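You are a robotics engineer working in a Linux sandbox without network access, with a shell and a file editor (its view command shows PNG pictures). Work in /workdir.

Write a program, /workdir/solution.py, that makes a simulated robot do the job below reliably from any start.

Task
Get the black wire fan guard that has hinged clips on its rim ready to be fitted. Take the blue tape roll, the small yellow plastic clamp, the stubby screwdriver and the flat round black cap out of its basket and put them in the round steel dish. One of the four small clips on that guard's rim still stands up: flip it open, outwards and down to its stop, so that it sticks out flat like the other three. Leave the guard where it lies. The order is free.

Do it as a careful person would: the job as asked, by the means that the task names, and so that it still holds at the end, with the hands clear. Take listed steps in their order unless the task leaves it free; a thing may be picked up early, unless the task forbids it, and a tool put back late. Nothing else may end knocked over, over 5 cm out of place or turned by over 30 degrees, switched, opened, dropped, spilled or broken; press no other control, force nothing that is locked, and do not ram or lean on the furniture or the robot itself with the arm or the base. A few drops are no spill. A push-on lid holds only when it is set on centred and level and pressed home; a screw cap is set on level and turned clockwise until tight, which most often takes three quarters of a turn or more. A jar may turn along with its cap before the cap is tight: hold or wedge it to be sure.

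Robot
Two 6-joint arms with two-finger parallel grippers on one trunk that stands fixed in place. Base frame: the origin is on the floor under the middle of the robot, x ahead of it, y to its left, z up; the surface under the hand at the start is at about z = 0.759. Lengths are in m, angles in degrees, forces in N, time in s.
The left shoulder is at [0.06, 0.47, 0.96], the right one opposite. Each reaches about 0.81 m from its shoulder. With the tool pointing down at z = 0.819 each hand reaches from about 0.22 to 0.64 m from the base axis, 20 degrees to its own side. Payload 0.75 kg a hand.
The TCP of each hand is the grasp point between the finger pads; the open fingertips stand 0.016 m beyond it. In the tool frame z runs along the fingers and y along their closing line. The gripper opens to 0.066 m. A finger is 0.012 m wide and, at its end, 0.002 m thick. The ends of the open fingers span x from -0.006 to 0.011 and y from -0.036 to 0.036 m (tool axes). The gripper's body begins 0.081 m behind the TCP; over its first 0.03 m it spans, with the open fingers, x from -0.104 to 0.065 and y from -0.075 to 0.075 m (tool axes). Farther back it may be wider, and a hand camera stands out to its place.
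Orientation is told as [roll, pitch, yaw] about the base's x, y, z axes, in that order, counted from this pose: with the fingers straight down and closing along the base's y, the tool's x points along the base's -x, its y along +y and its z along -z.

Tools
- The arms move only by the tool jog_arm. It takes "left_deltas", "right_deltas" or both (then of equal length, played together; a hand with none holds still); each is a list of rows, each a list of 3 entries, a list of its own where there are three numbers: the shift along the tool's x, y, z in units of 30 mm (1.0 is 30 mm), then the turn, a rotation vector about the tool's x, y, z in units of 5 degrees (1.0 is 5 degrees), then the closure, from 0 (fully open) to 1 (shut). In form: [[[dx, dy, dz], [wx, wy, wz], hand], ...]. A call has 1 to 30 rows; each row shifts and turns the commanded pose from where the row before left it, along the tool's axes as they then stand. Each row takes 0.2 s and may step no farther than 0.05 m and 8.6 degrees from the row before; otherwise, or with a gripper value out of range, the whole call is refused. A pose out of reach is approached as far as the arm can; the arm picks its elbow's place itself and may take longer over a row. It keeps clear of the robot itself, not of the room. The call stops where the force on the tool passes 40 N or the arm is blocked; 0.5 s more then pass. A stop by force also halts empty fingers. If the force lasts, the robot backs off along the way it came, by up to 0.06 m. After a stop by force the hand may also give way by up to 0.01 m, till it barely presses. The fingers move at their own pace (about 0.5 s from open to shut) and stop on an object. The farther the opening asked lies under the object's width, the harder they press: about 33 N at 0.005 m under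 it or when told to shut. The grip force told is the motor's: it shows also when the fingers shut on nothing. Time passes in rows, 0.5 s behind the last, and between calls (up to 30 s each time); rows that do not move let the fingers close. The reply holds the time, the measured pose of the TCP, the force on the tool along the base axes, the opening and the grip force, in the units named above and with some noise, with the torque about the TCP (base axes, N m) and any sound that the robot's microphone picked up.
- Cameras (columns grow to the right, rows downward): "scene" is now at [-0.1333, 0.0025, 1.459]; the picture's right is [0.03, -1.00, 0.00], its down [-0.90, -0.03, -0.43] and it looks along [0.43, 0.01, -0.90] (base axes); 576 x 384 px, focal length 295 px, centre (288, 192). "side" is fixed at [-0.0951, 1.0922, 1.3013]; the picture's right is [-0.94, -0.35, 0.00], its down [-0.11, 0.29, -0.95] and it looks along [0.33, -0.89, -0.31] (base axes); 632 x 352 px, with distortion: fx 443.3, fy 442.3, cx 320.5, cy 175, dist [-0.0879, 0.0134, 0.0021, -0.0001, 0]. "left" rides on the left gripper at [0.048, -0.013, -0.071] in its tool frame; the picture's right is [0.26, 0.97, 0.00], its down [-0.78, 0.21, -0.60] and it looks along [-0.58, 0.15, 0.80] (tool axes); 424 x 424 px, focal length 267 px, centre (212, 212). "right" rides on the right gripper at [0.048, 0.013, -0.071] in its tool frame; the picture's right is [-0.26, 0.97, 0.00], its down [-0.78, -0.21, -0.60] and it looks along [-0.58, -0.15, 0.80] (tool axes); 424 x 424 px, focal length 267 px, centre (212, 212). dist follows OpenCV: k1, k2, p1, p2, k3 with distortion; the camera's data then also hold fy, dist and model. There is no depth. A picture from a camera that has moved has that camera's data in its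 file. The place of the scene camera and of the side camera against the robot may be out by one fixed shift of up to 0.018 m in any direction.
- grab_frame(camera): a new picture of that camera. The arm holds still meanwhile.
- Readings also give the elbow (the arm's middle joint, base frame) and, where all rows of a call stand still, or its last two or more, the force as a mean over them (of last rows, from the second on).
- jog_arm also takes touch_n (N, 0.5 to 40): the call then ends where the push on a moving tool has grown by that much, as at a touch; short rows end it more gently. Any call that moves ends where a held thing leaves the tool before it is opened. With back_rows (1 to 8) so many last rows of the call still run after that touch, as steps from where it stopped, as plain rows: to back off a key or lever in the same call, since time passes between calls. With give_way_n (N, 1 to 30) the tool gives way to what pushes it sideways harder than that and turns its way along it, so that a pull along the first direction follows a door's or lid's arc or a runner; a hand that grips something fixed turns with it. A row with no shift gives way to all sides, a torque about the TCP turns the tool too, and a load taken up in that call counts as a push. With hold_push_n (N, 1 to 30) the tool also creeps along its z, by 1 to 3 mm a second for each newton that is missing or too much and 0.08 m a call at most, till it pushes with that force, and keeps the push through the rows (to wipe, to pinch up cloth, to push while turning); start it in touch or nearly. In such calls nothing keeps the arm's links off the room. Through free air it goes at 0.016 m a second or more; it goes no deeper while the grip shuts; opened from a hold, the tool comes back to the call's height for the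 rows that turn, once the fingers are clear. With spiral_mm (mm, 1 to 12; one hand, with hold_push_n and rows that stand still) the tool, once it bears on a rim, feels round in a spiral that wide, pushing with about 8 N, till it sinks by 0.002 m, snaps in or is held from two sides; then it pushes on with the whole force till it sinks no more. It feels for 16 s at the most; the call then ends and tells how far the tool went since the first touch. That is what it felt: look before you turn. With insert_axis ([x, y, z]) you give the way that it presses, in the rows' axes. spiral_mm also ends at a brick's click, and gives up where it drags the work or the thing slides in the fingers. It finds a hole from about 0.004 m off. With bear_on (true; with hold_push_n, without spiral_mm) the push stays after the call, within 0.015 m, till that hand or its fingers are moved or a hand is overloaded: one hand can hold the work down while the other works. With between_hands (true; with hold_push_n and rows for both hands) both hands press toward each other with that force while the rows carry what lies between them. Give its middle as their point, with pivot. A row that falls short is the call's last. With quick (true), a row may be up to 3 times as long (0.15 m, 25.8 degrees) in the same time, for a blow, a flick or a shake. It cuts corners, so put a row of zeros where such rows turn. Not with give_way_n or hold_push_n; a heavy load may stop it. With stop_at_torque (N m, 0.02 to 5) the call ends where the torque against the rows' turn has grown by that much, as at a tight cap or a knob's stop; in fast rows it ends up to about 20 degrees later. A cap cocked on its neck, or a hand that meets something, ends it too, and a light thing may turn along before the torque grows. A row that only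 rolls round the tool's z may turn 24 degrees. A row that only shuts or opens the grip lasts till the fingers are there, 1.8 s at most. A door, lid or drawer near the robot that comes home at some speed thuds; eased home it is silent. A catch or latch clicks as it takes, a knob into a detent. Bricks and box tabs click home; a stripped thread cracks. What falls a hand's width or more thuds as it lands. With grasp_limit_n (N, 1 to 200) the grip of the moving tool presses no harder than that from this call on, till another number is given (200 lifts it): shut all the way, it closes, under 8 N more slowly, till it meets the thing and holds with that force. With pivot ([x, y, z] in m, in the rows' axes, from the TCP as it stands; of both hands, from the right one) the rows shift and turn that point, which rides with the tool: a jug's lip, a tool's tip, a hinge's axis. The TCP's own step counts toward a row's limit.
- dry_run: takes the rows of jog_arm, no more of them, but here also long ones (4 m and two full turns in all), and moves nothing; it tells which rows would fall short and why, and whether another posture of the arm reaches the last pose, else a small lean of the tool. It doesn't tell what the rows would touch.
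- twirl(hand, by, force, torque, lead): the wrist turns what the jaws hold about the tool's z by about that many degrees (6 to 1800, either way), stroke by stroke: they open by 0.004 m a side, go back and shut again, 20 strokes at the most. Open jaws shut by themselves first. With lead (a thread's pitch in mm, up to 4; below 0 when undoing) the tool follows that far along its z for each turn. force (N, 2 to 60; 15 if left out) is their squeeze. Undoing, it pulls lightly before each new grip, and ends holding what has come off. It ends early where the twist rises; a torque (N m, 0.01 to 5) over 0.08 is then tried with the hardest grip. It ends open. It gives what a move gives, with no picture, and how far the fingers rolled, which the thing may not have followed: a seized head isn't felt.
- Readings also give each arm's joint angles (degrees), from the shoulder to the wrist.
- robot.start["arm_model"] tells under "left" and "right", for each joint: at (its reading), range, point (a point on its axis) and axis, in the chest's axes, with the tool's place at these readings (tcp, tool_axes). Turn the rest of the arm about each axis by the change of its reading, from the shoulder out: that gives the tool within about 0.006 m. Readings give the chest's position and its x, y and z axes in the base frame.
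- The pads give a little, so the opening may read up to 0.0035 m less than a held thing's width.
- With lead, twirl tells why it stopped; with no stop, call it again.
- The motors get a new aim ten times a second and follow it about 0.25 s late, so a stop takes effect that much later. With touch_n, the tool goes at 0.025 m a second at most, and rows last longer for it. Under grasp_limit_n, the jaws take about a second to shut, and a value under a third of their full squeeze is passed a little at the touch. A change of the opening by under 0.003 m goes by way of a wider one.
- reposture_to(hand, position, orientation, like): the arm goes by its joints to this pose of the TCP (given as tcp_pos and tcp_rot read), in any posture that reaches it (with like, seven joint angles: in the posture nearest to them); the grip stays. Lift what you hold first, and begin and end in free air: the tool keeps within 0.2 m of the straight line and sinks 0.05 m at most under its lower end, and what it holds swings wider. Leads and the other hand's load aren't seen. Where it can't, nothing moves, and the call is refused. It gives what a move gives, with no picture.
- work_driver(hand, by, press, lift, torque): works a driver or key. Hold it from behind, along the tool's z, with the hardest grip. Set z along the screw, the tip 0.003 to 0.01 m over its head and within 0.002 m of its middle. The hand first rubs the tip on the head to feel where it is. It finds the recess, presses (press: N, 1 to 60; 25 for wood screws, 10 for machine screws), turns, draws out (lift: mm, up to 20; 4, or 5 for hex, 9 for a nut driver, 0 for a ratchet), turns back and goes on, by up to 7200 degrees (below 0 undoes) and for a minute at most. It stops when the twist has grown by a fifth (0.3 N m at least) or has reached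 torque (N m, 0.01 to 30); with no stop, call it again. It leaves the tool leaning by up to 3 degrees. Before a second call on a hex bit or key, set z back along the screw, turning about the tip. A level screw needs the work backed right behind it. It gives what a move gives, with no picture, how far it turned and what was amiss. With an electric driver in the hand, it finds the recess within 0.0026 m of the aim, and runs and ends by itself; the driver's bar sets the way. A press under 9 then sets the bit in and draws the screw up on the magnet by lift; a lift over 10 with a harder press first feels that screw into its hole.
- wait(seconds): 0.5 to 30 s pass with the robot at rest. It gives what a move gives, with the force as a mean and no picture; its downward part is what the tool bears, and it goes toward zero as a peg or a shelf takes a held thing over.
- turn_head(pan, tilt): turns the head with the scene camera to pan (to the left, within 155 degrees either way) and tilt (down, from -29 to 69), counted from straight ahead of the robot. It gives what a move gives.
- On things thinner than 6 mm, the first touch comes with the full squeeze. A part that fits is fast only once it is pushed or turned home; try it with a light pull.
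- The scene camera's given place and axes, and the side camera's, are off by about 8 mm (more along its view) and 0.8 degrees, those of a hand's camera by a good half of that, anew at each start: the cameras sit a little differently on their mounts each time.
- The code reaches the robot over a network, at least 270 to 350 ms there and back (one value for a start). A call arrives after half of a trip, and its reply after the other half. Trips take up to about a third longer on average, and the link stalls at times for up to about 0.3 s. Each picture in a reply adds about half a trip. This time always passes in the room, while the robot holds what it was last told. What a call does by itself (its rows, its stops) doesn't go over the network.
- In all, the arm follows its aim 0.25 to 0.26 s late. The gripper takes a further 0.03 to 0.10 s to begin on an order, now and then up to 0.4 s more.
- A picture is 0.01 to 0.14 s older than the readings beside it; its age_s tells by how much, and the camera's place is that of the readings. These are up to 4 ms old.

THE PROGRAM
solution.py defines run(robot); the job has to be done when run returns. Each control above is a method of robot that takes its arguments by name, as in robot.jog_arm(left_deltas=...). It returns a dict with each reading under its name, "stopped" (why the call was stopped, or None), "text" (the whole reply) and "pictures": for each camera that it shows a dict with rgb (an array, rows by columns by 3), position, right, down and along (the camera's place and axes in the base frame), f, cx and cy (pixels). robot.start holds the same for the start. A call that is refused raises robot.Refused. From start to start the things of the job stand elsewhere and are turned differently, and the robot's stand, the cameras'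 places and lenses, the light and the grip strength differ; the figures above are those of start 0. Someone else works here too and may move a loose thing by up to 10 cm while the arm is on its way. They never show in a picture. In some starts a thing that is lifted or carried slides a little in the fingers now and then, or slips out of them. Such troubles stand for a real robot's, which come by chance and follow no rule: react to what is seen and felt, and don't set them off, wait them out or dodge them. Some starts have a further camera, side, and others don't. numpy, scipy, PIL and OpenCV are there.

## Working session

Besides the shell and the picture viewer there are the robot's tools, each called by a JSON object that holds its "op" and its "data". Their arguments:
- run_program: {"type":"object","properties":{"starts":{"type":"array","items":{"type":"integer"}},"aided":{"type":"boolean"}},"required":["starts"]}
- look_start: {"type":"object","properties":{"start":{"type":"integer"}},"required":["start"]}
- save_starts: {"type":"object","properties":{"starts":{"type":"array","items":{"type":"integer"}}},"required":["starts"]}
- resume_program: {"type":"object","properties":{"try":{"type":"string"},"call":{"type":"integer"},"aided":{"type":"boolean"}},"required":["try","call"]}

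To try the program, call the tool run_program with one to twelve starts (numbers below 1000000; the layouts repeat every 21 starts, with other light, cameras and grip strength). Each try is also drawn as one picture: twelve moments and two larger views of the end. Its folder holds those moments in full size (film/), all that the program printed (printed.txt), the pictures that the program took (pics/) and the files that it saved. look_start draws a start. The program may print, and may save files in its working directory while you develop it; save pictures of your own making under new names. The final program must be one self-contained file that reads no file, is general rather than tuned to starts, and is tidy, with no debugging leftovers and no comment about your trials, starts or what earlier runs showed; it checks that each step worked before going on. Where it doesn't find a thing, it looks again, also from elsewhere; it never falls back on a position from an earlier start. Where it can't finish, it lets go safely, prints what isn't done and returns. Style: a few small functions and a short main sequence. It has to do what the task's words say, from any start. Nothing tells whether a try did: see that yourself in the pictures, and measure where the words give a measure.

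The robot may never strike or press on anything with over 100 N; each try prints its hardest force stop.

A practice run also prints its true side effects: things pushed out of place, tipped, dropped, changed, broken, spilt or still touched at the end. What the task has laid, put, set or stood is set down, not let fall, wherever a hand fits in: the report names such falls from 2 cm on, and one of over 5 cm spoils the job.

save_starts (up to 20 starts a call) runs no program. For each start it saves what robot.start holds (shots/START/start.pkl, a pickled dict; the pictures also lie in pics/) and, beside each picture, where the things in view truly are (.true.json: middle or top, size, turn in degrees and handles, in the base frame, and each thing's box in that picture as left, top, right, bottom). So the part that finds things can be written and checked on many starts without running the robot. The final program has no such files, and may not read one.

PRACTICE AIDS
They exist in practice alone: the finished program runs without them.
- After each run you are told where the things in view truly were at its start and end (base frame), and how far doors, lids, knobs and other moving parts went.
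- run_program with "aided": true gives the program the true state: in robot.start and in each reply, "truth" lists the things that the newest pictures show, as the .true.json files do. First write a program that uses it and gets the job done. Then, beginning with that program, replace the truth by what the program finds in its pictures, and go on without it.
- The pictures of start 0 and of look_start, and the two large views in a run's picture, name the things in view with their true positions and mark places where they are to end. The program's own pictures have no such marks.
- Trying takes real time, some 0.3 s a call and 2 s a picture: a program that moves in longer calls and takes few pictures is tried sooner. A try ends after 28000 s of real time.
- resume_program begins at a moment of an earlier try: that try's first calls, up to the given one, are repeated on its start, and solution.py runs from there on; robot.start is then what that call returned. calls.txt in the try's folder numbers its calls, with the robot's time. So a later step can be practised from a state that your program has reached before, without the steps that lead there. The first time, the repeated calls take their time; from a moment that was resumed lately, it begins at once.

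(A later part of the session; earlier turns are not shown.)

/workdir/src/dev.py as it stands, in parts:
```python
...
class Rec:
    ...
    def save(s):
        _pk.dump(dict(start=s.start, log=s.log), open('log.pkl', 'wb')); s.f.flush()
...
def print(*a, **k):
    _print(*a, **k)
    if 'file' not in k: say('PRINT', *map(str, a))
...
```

{"op": "run_program", "data": {"starts": [148,149,150,151,152,153,154,155,156,157,158,159]}}

```text
start 148: the program ran to its end; ended at 454 s after 241 calls; force stops 0; side effects: none; picture: runs/028_start148/film.png
truly, at the start (base frame, m): base cap middle [0.45, 0.13, 0.768], turned -90.0 degrees; steel parts dish middle [0.38, -0.127, 0.78], turned 98.0 degrees; plain yoke clamp middle [0.37, 0.13, 0.767], turned -45.0 degrees; insulating tape middle [0.36, 0.21, 0.773], turned -90.0 degrees; stubby screwdriver middle [0.44, 0.21, 0.779], turned 0.0 degrees; left front guard clip middle [0.377, 0.049, 0.815], turned to 0.0 degrees (shut 0.0, open 90.0); left back guard clip middle [0.301, 0.272, 0.797], turned to 90.0 degrees (shut 0.0, open 90.0); right back guard clip middle [0.468, 0.311, 0.797], turned to 90.0 degrees (shut 0.0, open 90.0); rear fan guard middle [0.41, 0.18, 0.784], turned 0.0 degrees; right front guard clip middle [0.549, 0.145, 0.797], turned to 90.0 degrees (shut 0.0, open 90.0)
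truly, at the end (base frame, m): base cap middle [0.393, -0.093, 0.777], turned -105.0 degrees; steel parts dish middle [0.38, -0.127, 0.78], turned 99.0 degrees; plain yoke clamp middle [0.37, -0.166, 0.777], turned -138.0 degrees; insulating tape middle [0.407, -0.126, 0.788], turned -147.0 degrees; stubby screwdriver middle [0.357, -0.142, 0.79], turned -61.0 degrees; left front guard clip middle [0.374, 0.042, 0.797], turned to 90.0 degrees (shut 0.0, open 90.0); left back guard clip middle [0.302, 0.274, 0.797], turned to 90.0 degrees (shut 0.0, open 90.0); right back guard clip middle [0.471, 0.31, 0.797], turned to 90.0 degrees (shut 0.0, open 90.0); rear fan guard middle [0.411, 0.181, 0.784], turned -1.0 degrees; fan propeller middle [0.632, -0.651, 0.778], turned -90.0 degrees
truly, parts that move: left front guard clip turns from 0 (shut) to 90 (open) degrees: 0 at the start, 0 to 90 on the way, 90 at the end; left back guard clip turns from 0 (shut) to 90 (open) degrees: 90 at the start, 90 to 90 on the way, 90 at the end; right back guard clip turns from 0 (shut) to 90 (open) degrees: 90 at the start, 90 to 90 on the way, 90 at the end; right front guard clip turns from 0 (shut) to 90 (open) degrees: 90 at the start, 90 to 90 on the way, 90 at the end; meter switch turns from 0 (shut) to 90 (open) degrees: 0 at the start, 0 to 0 on the way, 0 at the end
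Trouble: the left arm stopped: stopped in row 8 (left hand): the held thing left the tool; the commanded pose is now the measured one
Done.

start 149: the program ran to its end; ended at 463 s after 241 calls; force stops 0; side effects: none; picture: runs/028_start149/film.png
truly, at the start (base frame, m): base cap middle [0.45, 0.13, 0.768], turned -90.0 degrees; steel parts dish middle [0.461, -0.11, 0.78], turned 13.0 degrees; plain yoke clamp middle [0.37, 0.13, 0.767], turned -45.0 degrees; insulating tape middle [0.36, 0.21, 0.773], turned -90.0 degrees; stubby screwdriver middle [0.44, 0.21, 0.779], turned 0.0 degrees; left front guard clip middle [0.377, 0.049, 0.815], turned to 0.0 degrees (shut 0.0, open 90.0); right back guard clip middle [0.468, 0.311, 0.797], turned to 90.0 degrees (shut 0.0, open 90.0); rear fan guard middle [0.41, 0.18, 0.784], turned 0.0 degrees; right front guard clip middle [0.549, 0.145, 0.797], turned to 90.0 degrees (shut 0.0, open 90.0); worn bearing middle [0.777, 0.342, 0.763], turned -90.0 degrees
truly, at the end (base frame, m): base cap middle [0.493, -0.095, 0.777], turned -144.0 degrees; steel parts dish middle [0.461, -0.11, 0.78], turned 13.0 degrees; plain yoke clamp middle [0.425, -0.131, 0.777], turned -169.0 degrees; insulating tape middle [0.476, -0.13, 0.788], turned -145.0 degrees; stubby screwdriver middle [0.432, -0.106, 0.79], turned -108.0 degrees; left front guard clip middle [0.379, 0.04, 0.797], turned to 90.0 degrees (shut 0.0, open 90.0); rear fan guard middle [0.409, 0.181, 0.784], turned 2.0 degrees; fan propeller middle [0.632, -0.651, 0.778], turned -90.0 degrees
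truly, parts that move: left front guard clip turns from 0 (shut) to 90 (open) degrees: 0 at the start, 0 to 90 on the way, 90 at the end; right back guard clip turns from 0 (shut) to 90 (open) degrees: 90 at the start, 90 to 90 on the way, 90 at the end; right front guard clip turns from 0 (shut) to 90 (open) degrees: 90 at the start, 90 to 90 on the way, 90 at the end; left back guard clip turns from 0 (shut) to 90 (open) degrees: 90 at the start, 90 to 90 on the way, 90 at the end; meter switch turns from 0 (shut) to 90 (open) degrees: 0 at the start, 0 to 0 on the way, 0 at the end
Trouble: the yellow clamp is not in the fingers
Done.

start 150: the program ran to its end; ended at 461 s after 239 calls; force stops 0; side effects: none; picture: runs/028_start150/film.png
truly, at the start (base frame, m): base cap middle [0.45, 0.13, 0.768], turned -90.0 degrees; steel parts dish middle [0.417, -0.213, 0.78], turned -43.0 degrees; plain yoke clamp middle [0.37, 0.13, 0.767], turned -45.0 degrees; insulating tape middle [0.36, 0.21, 0.773], turned -90.0 degrees; stubby screwdriver middle [0.44, 0.21, 0.779], turned 0.0 degrees; left front guard clip middle [0.377, 0.049, 0.815], turned to 0.0 degrees (shut 0.0, open 90.0); left back guard clip middle [0.301, 0.272, 0.797], turned to 90.0 degrees (shut 0.0, open 90.0); rear fan guard middle [0.41, 0.18, 0.784], turned 0.0 degrees; right back guard clip middle [0.468, 0.311, 0.797], turned to 90.0 degrees (shut 0.0, open 90.0); right front guard clip middle [0.549, 0.145, 0.797], turned to 90.0 degrees (shut 0.0, open 90.0)
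truly, at the end (base frame, m): base cap middle [0.391, -0.237, 0.777], turned -107.0 degrees; steel parts dish middle [0.417, -0.213, 0.78], turned -43.0 degrees; plain yoke clamp middle [0.445, -0.186, 0.777], turned -89.0 degrees; insulating tape middle [0.435, -0.231, 0.787], turned -89.0 degrees; stubby screwdriver middle [0.423, -0.182, 0.79], turned 0.0 degrees; left front guard clip middle [0.38, 0.041, 0.797], turned to 90.0 degrees (shut 0.0, open 90.0); left back guard clip middle [0.295, 0.268, 0.797], turned to 90.0 degrees (shut 0.0, open 90.0); right back guard clip middle [0.46, 0.314, 0.797], turned to 90.0 degrees (shut 0.0, open 90.0); rear fan guard middle [0.408, 0.182, 0.784], turned 3.0 degrees; fan propeller middle [0.632, -0.651, 0.778], turned -90.0 degrees
truly, parts that move: left front guard clip turns from 0 (shut) to 90 (open) degrees: 0 at the start, 0 to 90 on the way, 90 at the end; left back guard clip turns from 0 (shut) to 90 (open) degrees: 90 at the start, 90 to 90 on the way, 90 at the end; right back guard clip turns from 0 (shut) to 90 (open) degrees: 90 at the start, 90 to 90 on the way, 90 at the end; right front guard clip turns from 0 (shut) to 90 (open) degrees: 90 at the start, 90 to 90 on the way, 90 at the end; meter switch turns from 0 (shut) to 90 (open) degrees: 0 at the start, 0 to 0 on the way, 0 at the end
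Trouble: the yellow clamp is not in the fingers
Done.

start 151: the program ran to its end; ended at 320 s after 154 calls; force stops 0; side effects: none; picture: runs/028_start151/film.png
truly, at the start (base frame, m): base cap middle [0.4, 0.18, 0.768], turned -90.0 degrees; steel parts dish middle [0.29, -0.135, 0.78], turned -178.0 degrees; plain yoke clamp middle [0.32, 0.18, 0.767], turned -45.0 degrees; insulating tape middle [0.31, 0.26, 0.773], turned -90.0 degrees; stubby screwdriver middle [0.39, 0.26, 0.779], turned 0.0 degrees; left front guard clip middle [0.327, 0.099, 0.815], turned to 0.0 degrees (shut 0.0, open 90.0); right back guard clip middle [0.418, 0.361, 0.797], turned to 90.0 degrees (shut 0.0, open 90.0); rear fan guard middle [0.36, 0.23, 0.784], turned 0.0 degrees; left back guard clip middle [0.251, 0.322, 0.797], turned to 90.0 degrees (shut 0.0, open 90.0); right front guard clip middle [0.499, 0.195, 0.797], turned to 90.0 degrees (shut 0.0, open 90.0); long self-tapping screw middle [0.629, 0.209, 0.763], turned -154.0 degrees
truly, at the end (base frame, m): base cap middle [0.315, -0.121, 0.777], turned -103.0 degrees; steel parts dish middle [0.286, -0.127, 0.78], turned -173.0 degrees; plain yoke clamp middle [0.245, -0.142, 0.776], turned -75.0 degrees; insulating tape middle [0.293, -0.144, 0.788], turned -131.0 degrees; stubby screwdriver middle [0.261, -0.109, 0.79], turned -121.0 degrees; left front guard clip middle [0.338, 0.088, 0.797], turned to 90.0 degrees (shut 0.0, open 90.0); right back guard clip middle [0.4, 0.366, 0.797], turned to 90.0 degrees (shut 0.0, open 90.0); left back guard clip middle [0.238, 0.309, 0.797], turned to 90.0 degrees (shut 0.0, open 90.0); rear fan guard middle [0.357, 0.23, 0.784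], turned 6.0 degrees; fan propeller middle [0.582, -0.601, 0.778], turned -90.0 degrees; right front guard clip middle [0.498, 0.211, 0.797], turned to 90.0 degrees (shut 0.0, open 90.0)
truly, parts that move: left front guard clip turns from 0 (shut) to 90 (open) degrees: 0 at the start, 0 to 90 on the way, 90 at the end; right back guard clip turns from 0 (shut) to 90 (open) degrees: 90 at the start, 90 to 90 on the way, 90 at the end; left back guard clip turns from 0 (shut) to 90 (open) degrees: 90 at the start, 90 to 90 on the way, 90 at the end; right front guard clip turns from 0 (shut) to 90 (open) degrees: 90 at the start, 90 to 90 on the way, 90 at the end; meter switch turns from 0 (shut) to 90 (open) degrees: 0 at the start, 0 to 0 on the way, 0 at the end
Trouble: the left arm stopped: stopped in row 8 (left hand): the held thing left the tool; the commanded pose is now the measured one
Done.

start 152: the program ran to its end; ended at 617 s after 308 calls; force stops 0; side effects: none; picture: runs/028_start152/film.png
truly, at the start (base frame, m): base cap middle [0.4, 0.13, 0.768], turned -90.0 degrees; steel parts dish middle [0.425, -0.105, 0.78], turned 167.0 degrees; plain yoke clamp middle [0.32, 0.13, 0.767], turned -45.0 degrees; insulating tape middle [0.31, 0.21, 0.773], turned -90.0 degrees; stubby screwdriver middle [0.39, 0.21, 0.779], turned 0.0 degrees; left front guard clip middle [0.327, 0.049, 0.815], turned to 0.0 degrees (shut 0.0, open 90.0); right back guard clip middle [0.418, 0.311, 0.797], turned to 90.0 degrees (shut 0.0, open 90.0); left back guard clip middle [0.25, 0.272, 0.797], turned to 90.0 degrees (shut 0.0, open 90.0); rear fan guard middle [0.36, 0.18, 0.784], turned 0.0 degrees; right front guard clip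 middle [0.499, 0.145, 0.797], turned to 90.0 degrees (shut 0.0, open 90.0)
truly, at the end (base frame, m): base cap middle [0.438, -0.139, 0.777], turned -12.0 degrees; steel parts dish middle [0.425, -0.105, 0.78], turned 167.0 degrees; plain yoke clamp middle [0.402, -0.068, 0.777], turned -57.0 degrees; insulating tape middle [0.435, -0.098, 0.796], turned 101.0 degrees; stubby screwdriver middle [0.396, -0.091, 0.79], turned 79.0 degrees; left front guard clip middle [0.331, 0.04, 0.797], turned to 90.0 degrees (shut 0.0, open 90.0); right back guard clip middle [0.411, 0.314, 0.797], turned to 90.0 degrees (shut 0.0, open 90.0); left back guard clip middle [0.245, 0.267, 0.797], turned to 90.0 degrees (shut 0.0, open 90.0); fan propeller middle [0.582, -0.651, 0.778], turned -90.0 degrees; rear fan guard middle [0.359, 0.181, 0.784], turned 3.0 degrees; meter switch middle [0.616, -0.36, 0.782], turned to 0.0 degrees (shut 0.0, open 90.0)
truly, parts that move: left front guard clip turns from 0 (shut) to 90 (open) degrees: 0 at the start, 0 to 90 on the way, 90 at the end; right back guard clip turns from 0 (shut) to 90 (open) degrees: 90 at the start, 90 to 90 on the way, 90 at the end; left back guard clip turns from 0 (shut) to 90 (open) degrees: 90 at the start, 90 to 90 on the way, 90 at the end; right front guard clip turns from 0 (shut) to 90 (open) degrees: 90 at the start, 90 to 90 on the way, 90 at the end; meter switch turns from 0 (shut) to 90 (open) degrees: 0 at the start, 0 to 0 on the way, 0 at the end
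Trouble: the black cap is not in the fingers
Trouble: the tape roll does not get down
Trouble: the tape roll does not get down
Done.

start 153: the program ran to its end; ended at 248 s after 136 calls; force stops 0; side effects: none; picture: runs/028_start153/film.png
truly, at the start (base frame, m): base cap middle [0.4, -0.12, 0.768], turned -90.0 degrees; steel parts dish middle [0.401, -0.419, 0.78], turned 49.0 degrees; plain yoke clamp middle [0.32, -0.12, 0.767], turned -45.0 degrees; insulating tape middle [0.31, -0.04, 0.773], turned -90.0 degrees; stubby screwdriver middle [0.39, -0.04, 0.779], turned 0.0 degrees; left front guard clip middle [0.327, -0.201, 0.815], turned to 0.0 degrees (shut 0.0, open 90.0); left back guard clip middle [0.25, 0.022, 0.797], turned to 90.0 degrees (shut 0.0, open 90.0); rear fan guard middle [0.36, -0.07, 0.784], turned 0.0 degrees; right back guard clip middle [0.418, 0.061, 0.797], turned to 90.0 degrees (shut 0.0, open 90.0); right front guard clip middle [0.499, -0.105, 0.797], turned to 90.0 degrees (shut 0.0, open 90.0); long self-tapping screw middle [0.629, -0.091, 0.763], turned -154.0 degrees; motor screw middle [0.669, -0.103, 0.763], turned 93.0 degrees
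truly, at the end (base frame, m): base cap middle [0.424, -0.448, 0.777], turned -91.0 degrees; steel parts dish middle [0.401, -0.419, 0.78], turned 49.0 degrees; plain yoke clamp middle [0.375, -0.387, 0.777], turned -80.0 degrees; insulating tape middle [0.389, -0.436, 0.788], turned -72.0 degrees; stubby screwdriver middle [0.395, -0.391, 0.79], turned 175.0 degrees; left front guard clip middle [0.327, -0.213, 0.797], turned to 90.0 degrees (shut 0.0, open 90.0); meter switch middle [0.616, -0.61, 0.782], turned to 0.0 degrees (shut 0.0, open 90.0); motor cover middle [0.6, 0.749, 0.813], turned -90.0 degrees
truly, parts that move: left front guard clip turns from 0 (shut) to 90 (open) degrees: 0 at the start, 0 to 90 on the way, 90 at the end; left back guard clip turns from 0 (shut) to 90 (open) degrees: 90 at the start, 90 to 90 on the way, 90 at the end; right back guard clip turns from 0 (shut) to 90 (open) degrees: 90 at the start, 90 to 90 on the way, 90 at the end; right front guard clip turns from 0 (shut) to 90 (open) degrees: 90 at the start, 90 to 90 on the way, 90 at the end; meter switch turns from 0 (shut) to 90 (open) degrees: 0 at the start, 0 to 0 on the way, 0 at the end
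Done.

start 154: the program ran to its end; ended at 411 s after 221 calls; force stops 0; side effects: none; picture: runs/028_start154/film.png
truly, at the start (base frame, m): base cap middle [0.4, 0.13, 0.768], turned -90.0 degrees; steel parts dish middle [0.343, -0.149, 0.78], turned -112.0 degrees; plain yoke clamp middle [0.32, 0.13, 0.767], turned -45.0 degrees; insulating tape middle [0.31, 0.21, 0.773], turned -90.0 degrees; stubby screwdriver middle [0.39, 0.21, 0.779], turned 0.0 degrees; left front guard clip middle [0.327, 0.049, 0.815], turned to 0.0 degrees (shut 0.0, open 90.0); right back guard clip middle [0.418, 0.311, 0.797], turned to 90.0 degrees (shut 0.0, open 90.0); rear fan guard middle [0.36, 0.18, 0.784], turned 0.0 degrees; right front guard clip middle [0.499, 0.145, 0.797], turned to 90.0 degrees (shut 0.0, open 90.0); worn bearing middle [0.727, 0.342, 0.763], turned -90.0 degrees
truly, at the end (base frame, m): base cap middle [0.321, -0.171, 0.777], turned -106.0 degrees; steel parts dish middle [0.343, -0.149, 0.78], turned -112.0 degrees; plain yoke clamp middle [0.369, -0.125, 0.777], turned -102.0 degrees; insulating tape middle [0.36, -0.168, 0.788], turned -121.0 degrees; stubby screwdriver middle [0.349, -0.119, 0.79], turned 0.0 degrees; left front guard clip middle [0.327, 0.041, 0.797], turned to 90.0 degrees (shut 0.0, open 90.0); fan propeller middle [0.582, -0.651, 0.778], turned -90.0 degrees; rear fan guard middle [0.361, 0.18, 0.784], turned 0.0 degrees; meter switch middle [0.616, -0.36, 0.782], turned to 0.0 degrees (shut 0.0, open 90.0)
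truly, parts that move: left front guard clip turns from 0 (shut) to 90 (open) degrees: 0 at the start, 0 to 90 on the way, 90 at the end; right back guard clip turns from 0 (shut) to 90 (open) degrees: 90 at the start, 90 to 90 on the way, 90 at the end; right front guard clip turns from 0 (shut) to 90 (open) degrees: 90 at the start, 90 to 90 on the way, 90 at the end; meter switch turns from 0 (shut) to 90 (open) degrees: 0 at the start, 0 to 0 on the way, 0 at the end; left back guard clip turns from 0 (shut) to 90 (open) degrees: 90 at the start, 90 to 90 on the way, 90 at the end
Done.

start 155: the program ran to its end; ended at 359 s after 189 calls; force stops 0; side effects: none; picture: runs/028_start155/film.png
truly, at the start (base frame, m): base cap middle [0.4, 0.08, 0.768], turned -90.0 degrees; steel parts dish middle [0.374, -0.123, 0.78], turned -17.0 degrees; plain yoke clamp middle [0.32, 0.08, 0.767], turned -45.0 degrees; insulating tape middle [0.31, 0.16, 0.773], turned -90.0 degrees; stubby screwdriver middle [0.39, 0.16, 0.779], turned 0.0 degrees; left front guard clip middle [0.327, -0.001, 0.815], turned to 0.0 degrees (shut 0.0, open 90.0); right back guard clip middle [0.418, 0.261, 0.797], turned to 90.0 degrees (shut 0.0, open 90.0); left back guard clip middle [0.251, 0.222, 0.797], turned to 90.0 degrees (shut 0.0, open 90.0); rear fan guard middle [0.36, 0.13, 0.784], turned 0.0 degrees; right front guard clip middle [0.499, 0.095, 0.797], turned to 90.0 degrees (shut 0.0, open 90.0); motor screw middle [0.669, 0.097, 0.763], turned 93.0 degrees
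truly, at the end (base frame, m): base cap middle [0.35, -0.142, 0.777], turned -92.0 degrees; steel parts dish middle [0.374, -0.123, 0.78], turned -17.0 degrees; plain yoke clamp middle [0.403, -0.097, 0.777], turned -87.0 degrees; insulating tape middle [0.389, -0.149, 0.788], turned -111.0 degrees; stubby screwdriver middle [0.382, -0.094, 0.79], turned 1.0 degrees; left front guard clip middle [0.332, -0.011, 0.797], turned to 90.0 degrees (shut 0.0, open 90.0); left back guard clip middle [0.242, 0.214, 0.797], turned to 90.0 degrees (shut 0.0, open 90.0); right back guard clip middle [0.407, 0.264, 0.797], turned to 90.0 degrees (shut 0.0, open 90.0); fan propeller middle [0.582, -0.701, 0.778], turned -90.0 degrees; meter switch middle [0.616, -0.41, 0.782], turned to 0.0 degrees (shut 0.0, open 90.0); rear fan guard middle [0.357, 0.13, 0.784], turned 4.0 degrees
truly, parts that move: left front guard clip turns from 0 (shut) to 90 (open) degrees: 0 at the start, 0 to 90 on the way, 90 at the end; right back guard clip turns from 0 (shut) to 90 (open) degrees: 90 at the start, 90 to 90 on the way, 90 at the end; left back guard clip turns from 0 (shut) to 90 (open) degrees: 90 at the start, 90 to 90 on the way, 90 at the end; right front guard clip turns from 0 (shut) to 90 (open) degrees: 90 at the start, 90 to 90 on the way, 90 at the end; meter switch turns from 0 (shut) to 90 (open) degrees: 0 at the start, 0 to 0 on the way, 0 at the end
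Done.

start 156: the program ran to its end; ended at 483 s after 235 calls; force stops 0; side effects: none; picture: runs/028_start156/film.png
truly, at the start (base frame, m): base cap middle [0.45, 0.13, 0.768], turned -90.0 degrees; steel parts dish middle [0.471, -0.093, 0.78], turned 120.0 degrees; plain yoke clamp middle [0.37, 0.13, 0.767], turned -45.0 degrees; insulating tape middle [0.36, 0.21, 0.773], turned -90.0 degrees; stubby screwdriver middle [0.44, 0.21, 0.779], turned 0.0 degrees; left front guard clip middle [0.377, 0.049, 0.815], turned to 0.0 degrees (shut 0.0, open 90.0); left back guard clip middle [0.301, 0.272, 0.797], turned to 90.0 degrees (shut 0.0, open 90.0); right back guard clip middle [0.468, 0.311, 0.797], turned to 90.0 degrees (shut 0.0, open 90.0); rear fan guard middle [0.41, 0.18, 0.784], turned 0.0 degrees; right front guard clip middle [0.549, 0.145, 0.797], turned to 90.0 degrees (shut 0.0, open 90.0)
truly, at the end (base frame, m): base cap middle [0.502, -0.076, 0.777], turned -152.0 degrees; steel parts dish middle [0.471, -0.093, 0.78], turned 120.0 degrees; plain yoke clamp middle [0.437, -0.111, 0.777], turned -62.0 degrees; insulating tape middle [0.49, -0.11, 0.788], turned -156.0 degrees; stubby screwdriver middle [0.443, -0.09, 0.79], turned -106.0 degrees; left front guard clip middle [0.377, 0.046, 0.797], turned to 90.0 degrees (shut 0.0, open 90.0); left back guard clip middle [0.311, 0.279, 0.797], turned to 90.0 degrees (shut 0.0, open 90.0); right back guard clip middle [0.48, 0.311, 0.797], turned to 90.0 degrees (shut 0.0, open 90.0); rear fan guard middle [0.417, 0.183, 0.784], turned -2.0 degrees; fan propeller middle [0.632, -0.651, 0.778], turned -90.0 degrees
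truly, parts that move: left front guard clip turns from 0 (shut) to 90 (open) degrees: 0 at the start, 0 to 90 on the way, 90 at the end; left back guard clip turns from 0 (shut) to 90 (open) degrees: 90 at the start, 90 to 90 on the way, 90 at the end; right back guard clip turns from 0 (shut) to 90 (open) degrees: 90 at the start, 90 to 90 on the way, 90 at the end; right front guard clip turns from 0 (shut) to 90 (open) degrees: 90 at the start, 90 to 90 on the way, 90 at the end; meter switch turns from 0 (shut) to 90 (open) degrees: 0 at the start, 0 to 0 on the way, 0 at the end
Trouble: the yellow clamp is not where it was
Done.

start 157: the program ran to its end; ended at 414 s after 218 calls; force stops 0; side effects: none; picture: runs/028_start157/film.png
truly, at the start (base frame, m): base cap middle [0.45, 0.13, 0.768], turned -90.0 degrees; steel parts dish middle [0.379, -0.132, 0.78], turned -131.0 degrees; plain yoke clamp middle [0.37, 0.13, 0.767], turned -45.0 degrees; insulating tape middle [0.36, 0.21, 0.773], turned -90.0 degrees; stubby screwdriver middle [0.44, 0.21, 0.779], turned 0.0 degrees; left front guard clip middle [0.377, 0.049, 0.815], turned to 0.0 degrees (shut 0.0, open 90.0); rear fan guard middle [0.41, 0.18, 0.784], turned 0.0 degrees; left back guard clip middle [0.301, 0.272, 0.797], turned to 90.0 degrees (shut 0.0, open 90.0); right front guard clip middle [0.549, 0.145, 0.797], turned to 90.0 degrees (shut 0.0, open 90.0); right back guard clip middle [0.468, 0.311, 0.797], turned to 90.0 degrees (shut 0.0, open 90.0); long self-tapping screw middle [0.679, 0.159, 0.763], turned -154.0 degrees
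truly, at the end (base frame, m): base cap middle [0.383, -0.096, 0.777], turned -122.0 degrees; steel parts dish middle [0.379, -0.132, 0.78], turned -132.0 degrees; plain yoke clamp middle [0.372, -0.173, 0.777], turned -134.0 degrees; insulating tape middle [0.406, -0.133, 0.787], turned -163.0 degrees; stubby screwdriver middle [0.358, -0.148, 0.79], turned -58.0 degrees; left front guard clip middle [0.378, 0.045, 0.797], turned to 90.0 degrees (shut 0.0, open 90.0); left back guard clip middle [0.304, 0.276, 0.797], turned to 90.0 degrees (shut 0.0, open 90.0); right back guard clip middle [0.472, 0.314, 0.797], turned to 90.0 degrees (shut 0.0, open 90.0); fan propeller middle [0.632, -0.651, 0.778], turned -90.0 degrees; rear fan guard middle [0.413, 0.184, 0.784], turned 0.0 degrees
truly, parts that move: left front guard clip turns from 0 (shut) to 90 (open) degrees: 0 at the start, 0 to 90 on the way, 90 at the end; left back guard clip turns from 0 (shut) to 90 (open) degrees: 90 at the start, 90 to 90 on the way, 90 at the end; right front guard clip turns from 0 (shut) to 90 (open) degrees: 90 at the start, 90 to 90 on the way, 90 at the end; right back guard clip turns from 0 (shut) to 90 (open) degrees: 90 at the start, 90 to 90 on the way, 90 at the end; meter switch turns from 0 (shut) to 90 (open) degrees: 0 at the start, 0 to 0 on the way, 0 at the end
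Done.

start 158: the program ran to its end; ended at 415 s after 214 calls; force stops 0; side effects: none; picture: runs/028_start158/film.png
truly, at the start (base frame, m): base cap middle [0.45, 0.13, 0.768], turned -90.0 degrees; steel parts dish middle [0.458, -0.091, 0.78], turned -82.0 degrees; plain yoke clamp middle [0.37, 0.13, 0.767], turned -45.0 degrees; insulating tape middle [0.36, 0.21, 0.773], turned -90.0 degrees; stubby screwdriver middle [0.44, 0.21, 0.779], turned 0.0 degrees; left front guard clip middle [0.377, 0.049, 0.815], turned to 0.0 degrees (shut 0.0, open 90.0); right back guard clip middle [0.468, 0.311, 0.797], turned to 90.0 degrees (shut 0.0, open 90.0); left back guard clip middle [0.301, 0.272, 0.797], turned to 90.0 degrees (shut 0.0, open 90.0); rear fan guard middle [0.41, 0.18, 0.784], turned 0.0 degrees; right front guard clip middle [0.549, 0.145, 0.797], turned to 90.0 degrees (shut 0.0, open 90.0)
truly, at the end (base frame, m): base cap middle [0.49, -0.071, 0.777], turned -132.0 degrees; steel parts dish middle [0.459, -0.09, 0.78], turned -81.0 degrees; plain yoke clamp middle [0.426, -0.112, 0.777], turned -60.0 degrees; insulating tape middle [0.481, -0.109, 0.788], turned -114.0 degrees; stubby screwdriver middle [0.432, -0.089, 0.79], turned -103.0 degrees; left front guard clip middle [0.381, 0.041, 0.797], turned to 90.0 degrees (shut 0.0, open 90.0); left back guard clip middle [0.295, 0.267, 0.797], turned to 90.0 degrees (shut 0.0, open 90.0); right back guard clip middle [0.46, 0.314, 0.797], turned to 90.0 degrees (shut 0.0, open 90.0); rear fan guard middle [0.409, 0.181, 0.784], turned 3.0 degrees; fan propeller middle [0.632, -0.651, 0.778], turned -90.0 degrees
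truly, parts that move: left front guard clip turns from 0 (shut) to 90 (open) degrees: 0 at the start, 0 to 90 on the way, 90 at the end; right back guard clip turns from 0 (shut) to 90 (open) degrees: 90 at the start, 90 to 90 on the way, 90 at the end; left back guard clip turns from 0 (shut) to 90 (open) degrees: 90 at the start, 90 to 90 on the way, 90 at the end; right front guard clip turns from 0 (shut) to 90 (open) degrees: 90 at the start, 90 to 90 on the way, 90 at the end; meter switch turns from 0 (shut) to 90 (open) degrees: 0 at the start, 0 to 0 on the way, 0 at the end
Done.

start 159: the program ran to its end; ended at 315 s after 144 calls; force stops 0; side effects: none; picture: runs/028_start159/film.png
truly, at the start (base frame, m): base cap middle [0.45, 0.18, 0.768], turned -90.0 degrees; steel parts dish middle [0.48, -0.035, 0.78], turned 47.0 degrees; plain yoke clamp middle [0.37, 0.18, 0.767], turned -45.0 degrees; insulating tape middle [0.36, 0.26, 0.773], turned -90.0 degrees; stubby screwdriver middle [0.44, 0.26, 0.779], turned 0.0 degrees; left front guard clip middle [0.377, 0.099, 0.815], turned to 0.0 degrees (shut 0.0, open 90.0); left back guard clip middle [0.3, 0.322, 0.797], turned to 90.0 degrees (shut 0.0, open 90.0); rear fan guard middle [0.41, 0.23, 0.784], turned 0.0 degrees; right back guard clip middle [0.468, 0.361, 0.797], turned to 90.0 degrees (shut 0.0, open 90.0)
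truly, at the end (base frame, m): base cap middle [0.385, 0.001, 0.777], turned -75.0 degrees; steel parts dish middle [0.402, -0.029, 0.78], turned 45.0 degrees; plain yoke clamp middle [0.423, -0.058, 0.776], turned -55.0 degrees; insulating tape middle [0.422, -0.009, 0.788], turned -134.0 degrees; stubby screwdriver middle [0.399, -0.053, 0.79], turned -25.0 degrees; left front guard clip middle [0.377, 0.092, 0.797], turned to 90.0 degrees (shut 0.0, open 90.0); left back guard clip middle [0.295, 0.32, 0.797], turned to 90.0 degrees (shut 0.0, open 90.0); right back guard clip middle [0.461, 0.364, 0.797], turned to 90.0 degrees (shut 0.0, open 90.0); rear fan guard middle [0.407, 0.232, 0.784], turned 2.0 degrees; fan propeller middle [0.632, -0.601, 0.778], turned -90.0 degrees
truly, parts that move: left front guard clip turns from 0 (shut) to 90 (open) degrees: 0 at the start, 0 to 90 on the way, 90 at the end; left back guard clip turns from 0 (shut) to 90 (open) degrees: 90 at the start, 90 to 90 on the way, 90 at the end; right back guard clip turns from 0 (shut) to 90 (open) degrees: 90 at the start, 90 to 90 on the way, 90 at the end; right front guard clip turns from 0 (shut) to 90 (open) degrees: 90 at the start, 90 to 90 on the way, 90 at the end; meter switch turns from 0 (shut) to 90 (open) degrees: 0 at the start, 0 to 0 on the way, 0 at the end
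Trouble: the fingers do not get down beside the black cap
Done.
```

View /workdir/runs/028_start152/film.png

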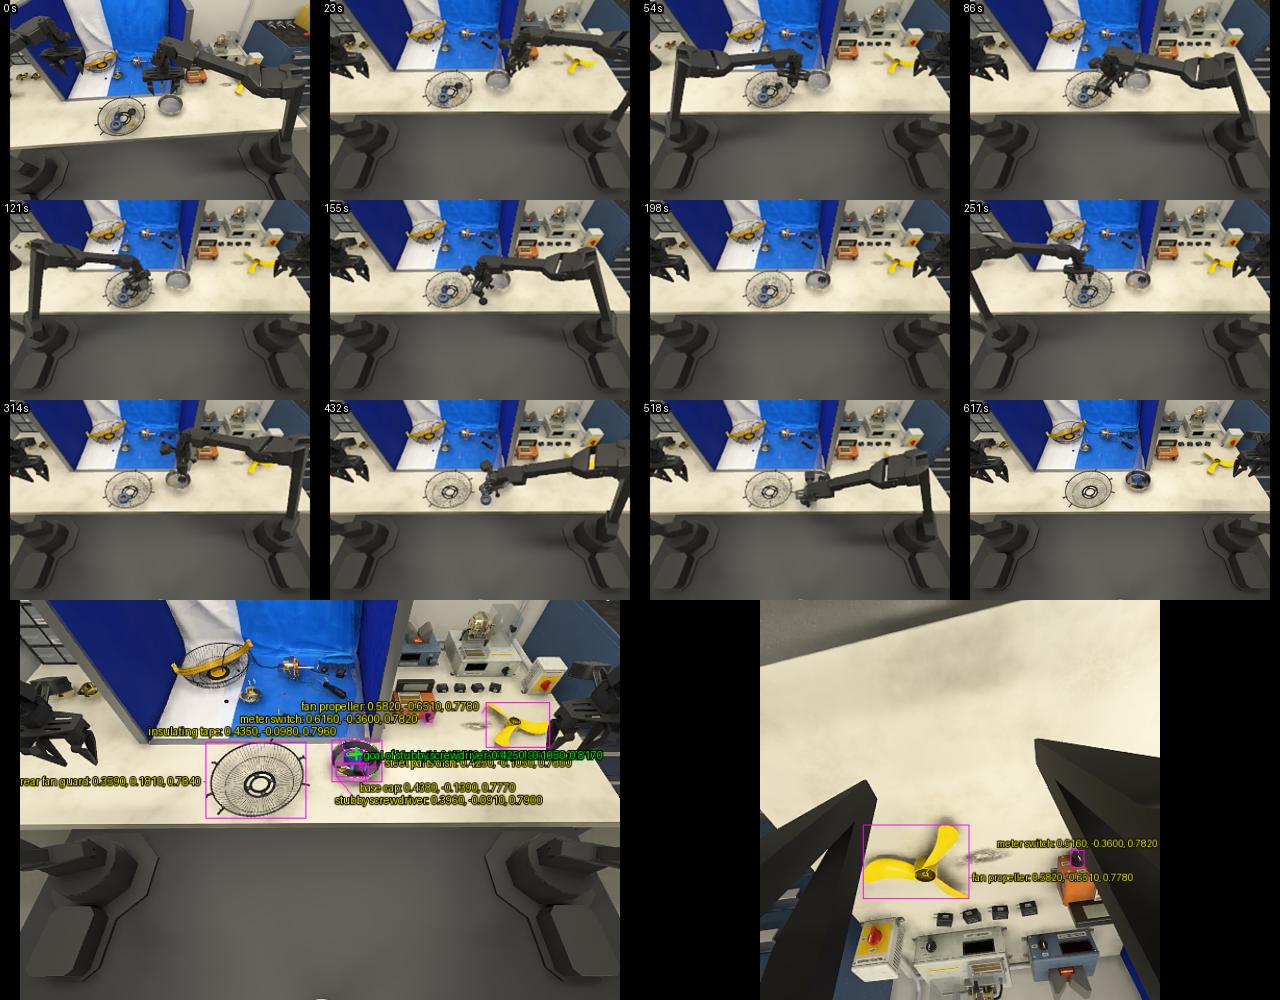

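```bash
cd /workdir && md5sum solution.py && wc -l solution.py && ls runs | tail -15 && ls runs/028_start152 runs/028_start152/film && cat runs/028_start152/printed.txt
```

```text
7040a2ea674186c4de7d357b2da7b8c2  solution.py
1087 solution.py
027_start145
027_start146
027_start147
028_start148
028_start149
028_start150
028_start151
028_start152
028_start153
028_start154
028_start155
028_start156
028_start157
028_start158
028_start159
runs/028_start152:
calls.txt
film
film.png
pics
printed.txt
solution.py

runs/028_start152/film:
00_0s.png
01_23s.png
02_54s.png
03_86s.png
04_121s.png
05_155s.png
06_198s.png
07_251s.png
08_314s.png
09_432s.png
10_518s.png
11_617s.png
Trouble: the black cap is not in the fingers
Trouble: the tape roll does not get down
Trouble: the tape roll does not get down
Done.
```

```bash
cd /workdir && python3 -c "
from PIL import Image, ImageDraw
import glob,os
tiles=[]
for s in range(148,160):
    fs=sorted(glob.glob(f'runs/028_start{s}/pics/*scene.png'))
    im=Image.open(fs[-1]).convert('RGB')
    print(s, fs[-1], im.size)
    t=im.crop((150,100,430,240)).resize((630,315),Image.LANCZOS)
    ImageDraw.Draw(t).text((5,5),str(s),fill=(255,0,0))
    tiles.append(t)
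W=Image.new('RGB',(630*3,315*4))
for i,t in enumerate(tiles): W.paste(t,(630*(i%3),315*(i//3)))
W.save('/tmp/ends028.png')
"; ls runs/028_start152/pics | tail -20; for s in $(seq 148 159); do echo "== $s"; cat runs/028_start$s/printed.txt; done
```

```text
148 runs/028_start148/pics/161_scene.png (576, 384)
149 runs/028_start149/pics/106_scene.png (576, 384)
150 runs/028_start150/pics/108_scene.png (576, 384)
151 runs/028_start151/pics/111_scene.png (576, 384)
152 runs/028_start152/pics/311_scene.png (576, 384)
153 runs/028_start153/pics/005_scene.png (576, 384)
154 runs/028_start154/pics/005_scene.png (576, 384)
155 runs/028_start155/pics/005_scene.png (576, 384)
156 runs/028_start156/pics/123_scene.png (576, 384)
157 runs/028_start157/pics/005_scene.png (576, 384)
158 runs/028_start158/pics/005_scene.png (576, 384)
159 runs/028_start159/pics/074_scene.png (576, 384)
313_right.json
313_right.png
315_right.json
315_right.png
317_right.json
317_right.png
320_left.json
320_left.png
322_left.json
322_left.png
326_right.json
326_right.png
328_right.json
328_right.png
337_right.json
337_right.png
347_right.json
347_right.png
350_left.json
350_left.png
== 148
Trouble: the left arm stopped: stopped in row 8 (left hand): the held thing left the tool; the commanded pose is now the measured one
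Done.
== 149
Trouble: the yellow clamp is not in the fingers
Done.
== 150
Trouble: the yellow clamp is not in the fingers
Done.
== 151
Trouble: the left arm stopped: stopped in row 8 (left hand): the held thing left the tool; the commanded pose is now the measured one
Done.
== 152
Trouble: the black cap is not in the fingers
Trouble: the tape roll does not get down
Trouble: the tape roll does not get down
Done.
== 153
Done.
== 154
Done.
== 155
Done.
== 156
Trouble: the yellow clamp is not where it was
Done.
== 157
Done.
== 158
Done.
== 159
Trouble: the fingers do not get down beside the black cap
Done.
```

View /tmp/ends028.png

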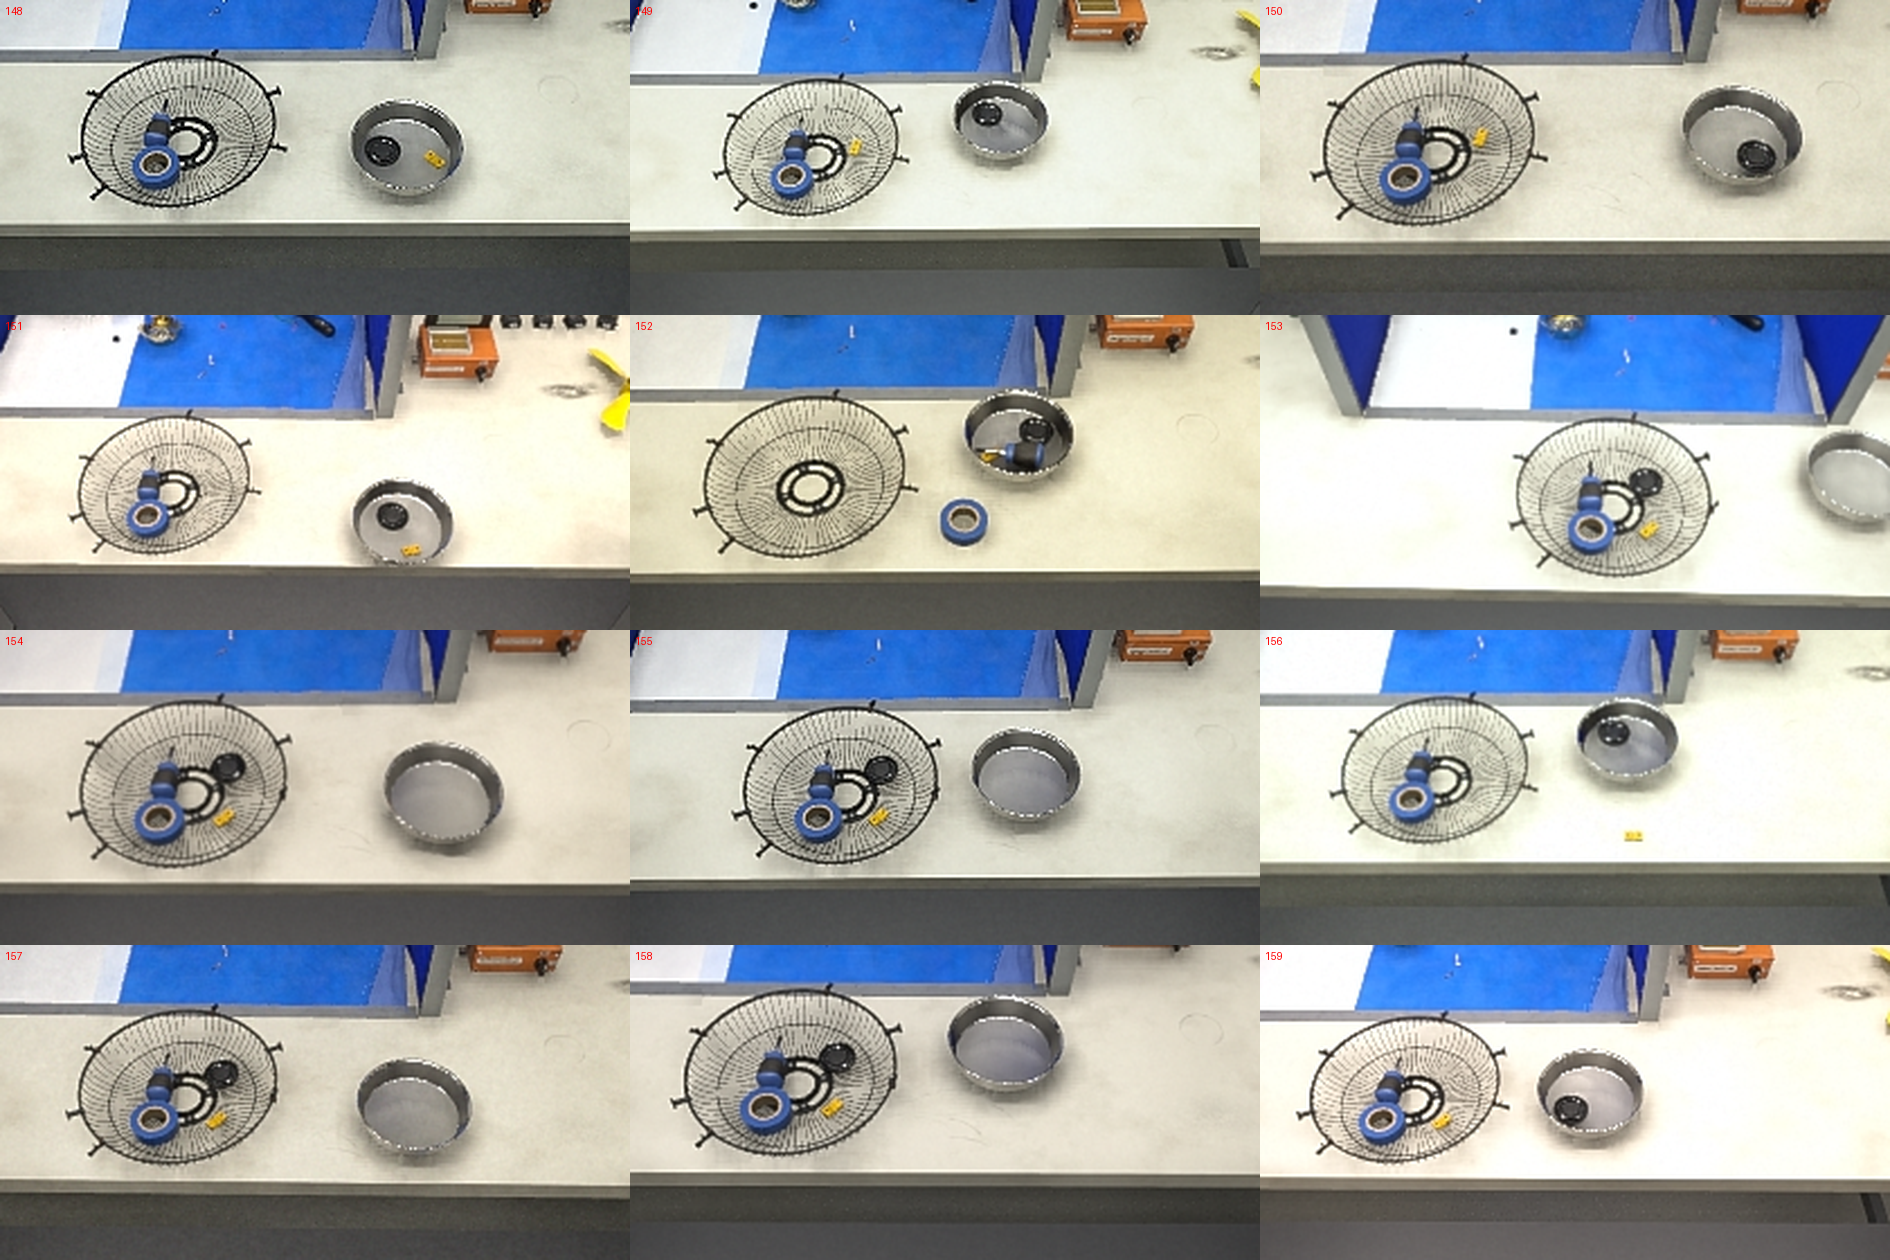

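```bash
cd /workdir && python3 -c "
from PIL import Image, ImageDraw
import glob,os
tiles=[]
for s in range(148,160):
    fs=sorted(glob.glob(f'runs/028_start{s}/film/*.png'))
    im=Image.open(fs[-1]).convert('RGB')
    print(s, fs[-1], im.size)
    k=im.size[0]/576
    t=im.crop((int(150*k),int(100*k),int(430*k),int(240*k))).resize((630,315),Image.LANCZOS)
    ImageDraw.Draw(t).text((5,5),str(s),fill=(255,0,0))
    tiles.append(t)
W=Image.new('RGB',(630*3,315*4))
for i,t in enumerate(tiles): W.paste(t,(630*(i%3),315*(i//3)))
W.save('/tmp/ends028b.png')
tiles=[]
for s in range(148,160):
    fs=sorted(glob.glob(f'runs/028_start{s}/pics/*right.png'))
    im=Image.open(fs[-1]).convert('RGB')
    ImageDraw.Draw(im).text((5,5),str(s)+' '+os.path.basename(fs[-1]),fill=(255,0,0))
    tiles.append(im)
W=Image.new('RGB',(424*4,424*3))
for i,t in enumerate(tiles): W.paste(t,(424*(i%4),424*(i//4)))
W.save('/tmp/ends028c.png')
"
```

```text
148 runs/028_start148/film/11_454s.png (640, 400)
149 runs/028_start149/film/11_463s.png (640, 400)
150 runs/028_start150/film/11_461s.png (640, 400)
151 runs/028_start151/film/11_320s.png (640, 400)
152 runs/028_start152/film/11_617s.png (640, 400)
153 runs/028_start153/film/11_248s.png (640, 400)
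154 runs/028_start154/film/11_411s.png (640, 400)
155 runs/028_start155/film/11_359s.png (640, 400)
156 runs/028_start156/film/11_483s.png (640, 400)
157 runs/028_start157/film/11_414s.png (640, 400)
158 runs/028_start158/film/11_415s.png (640, 400)
159 runs/028_start159/film/11_315s.png (640, 400)
```

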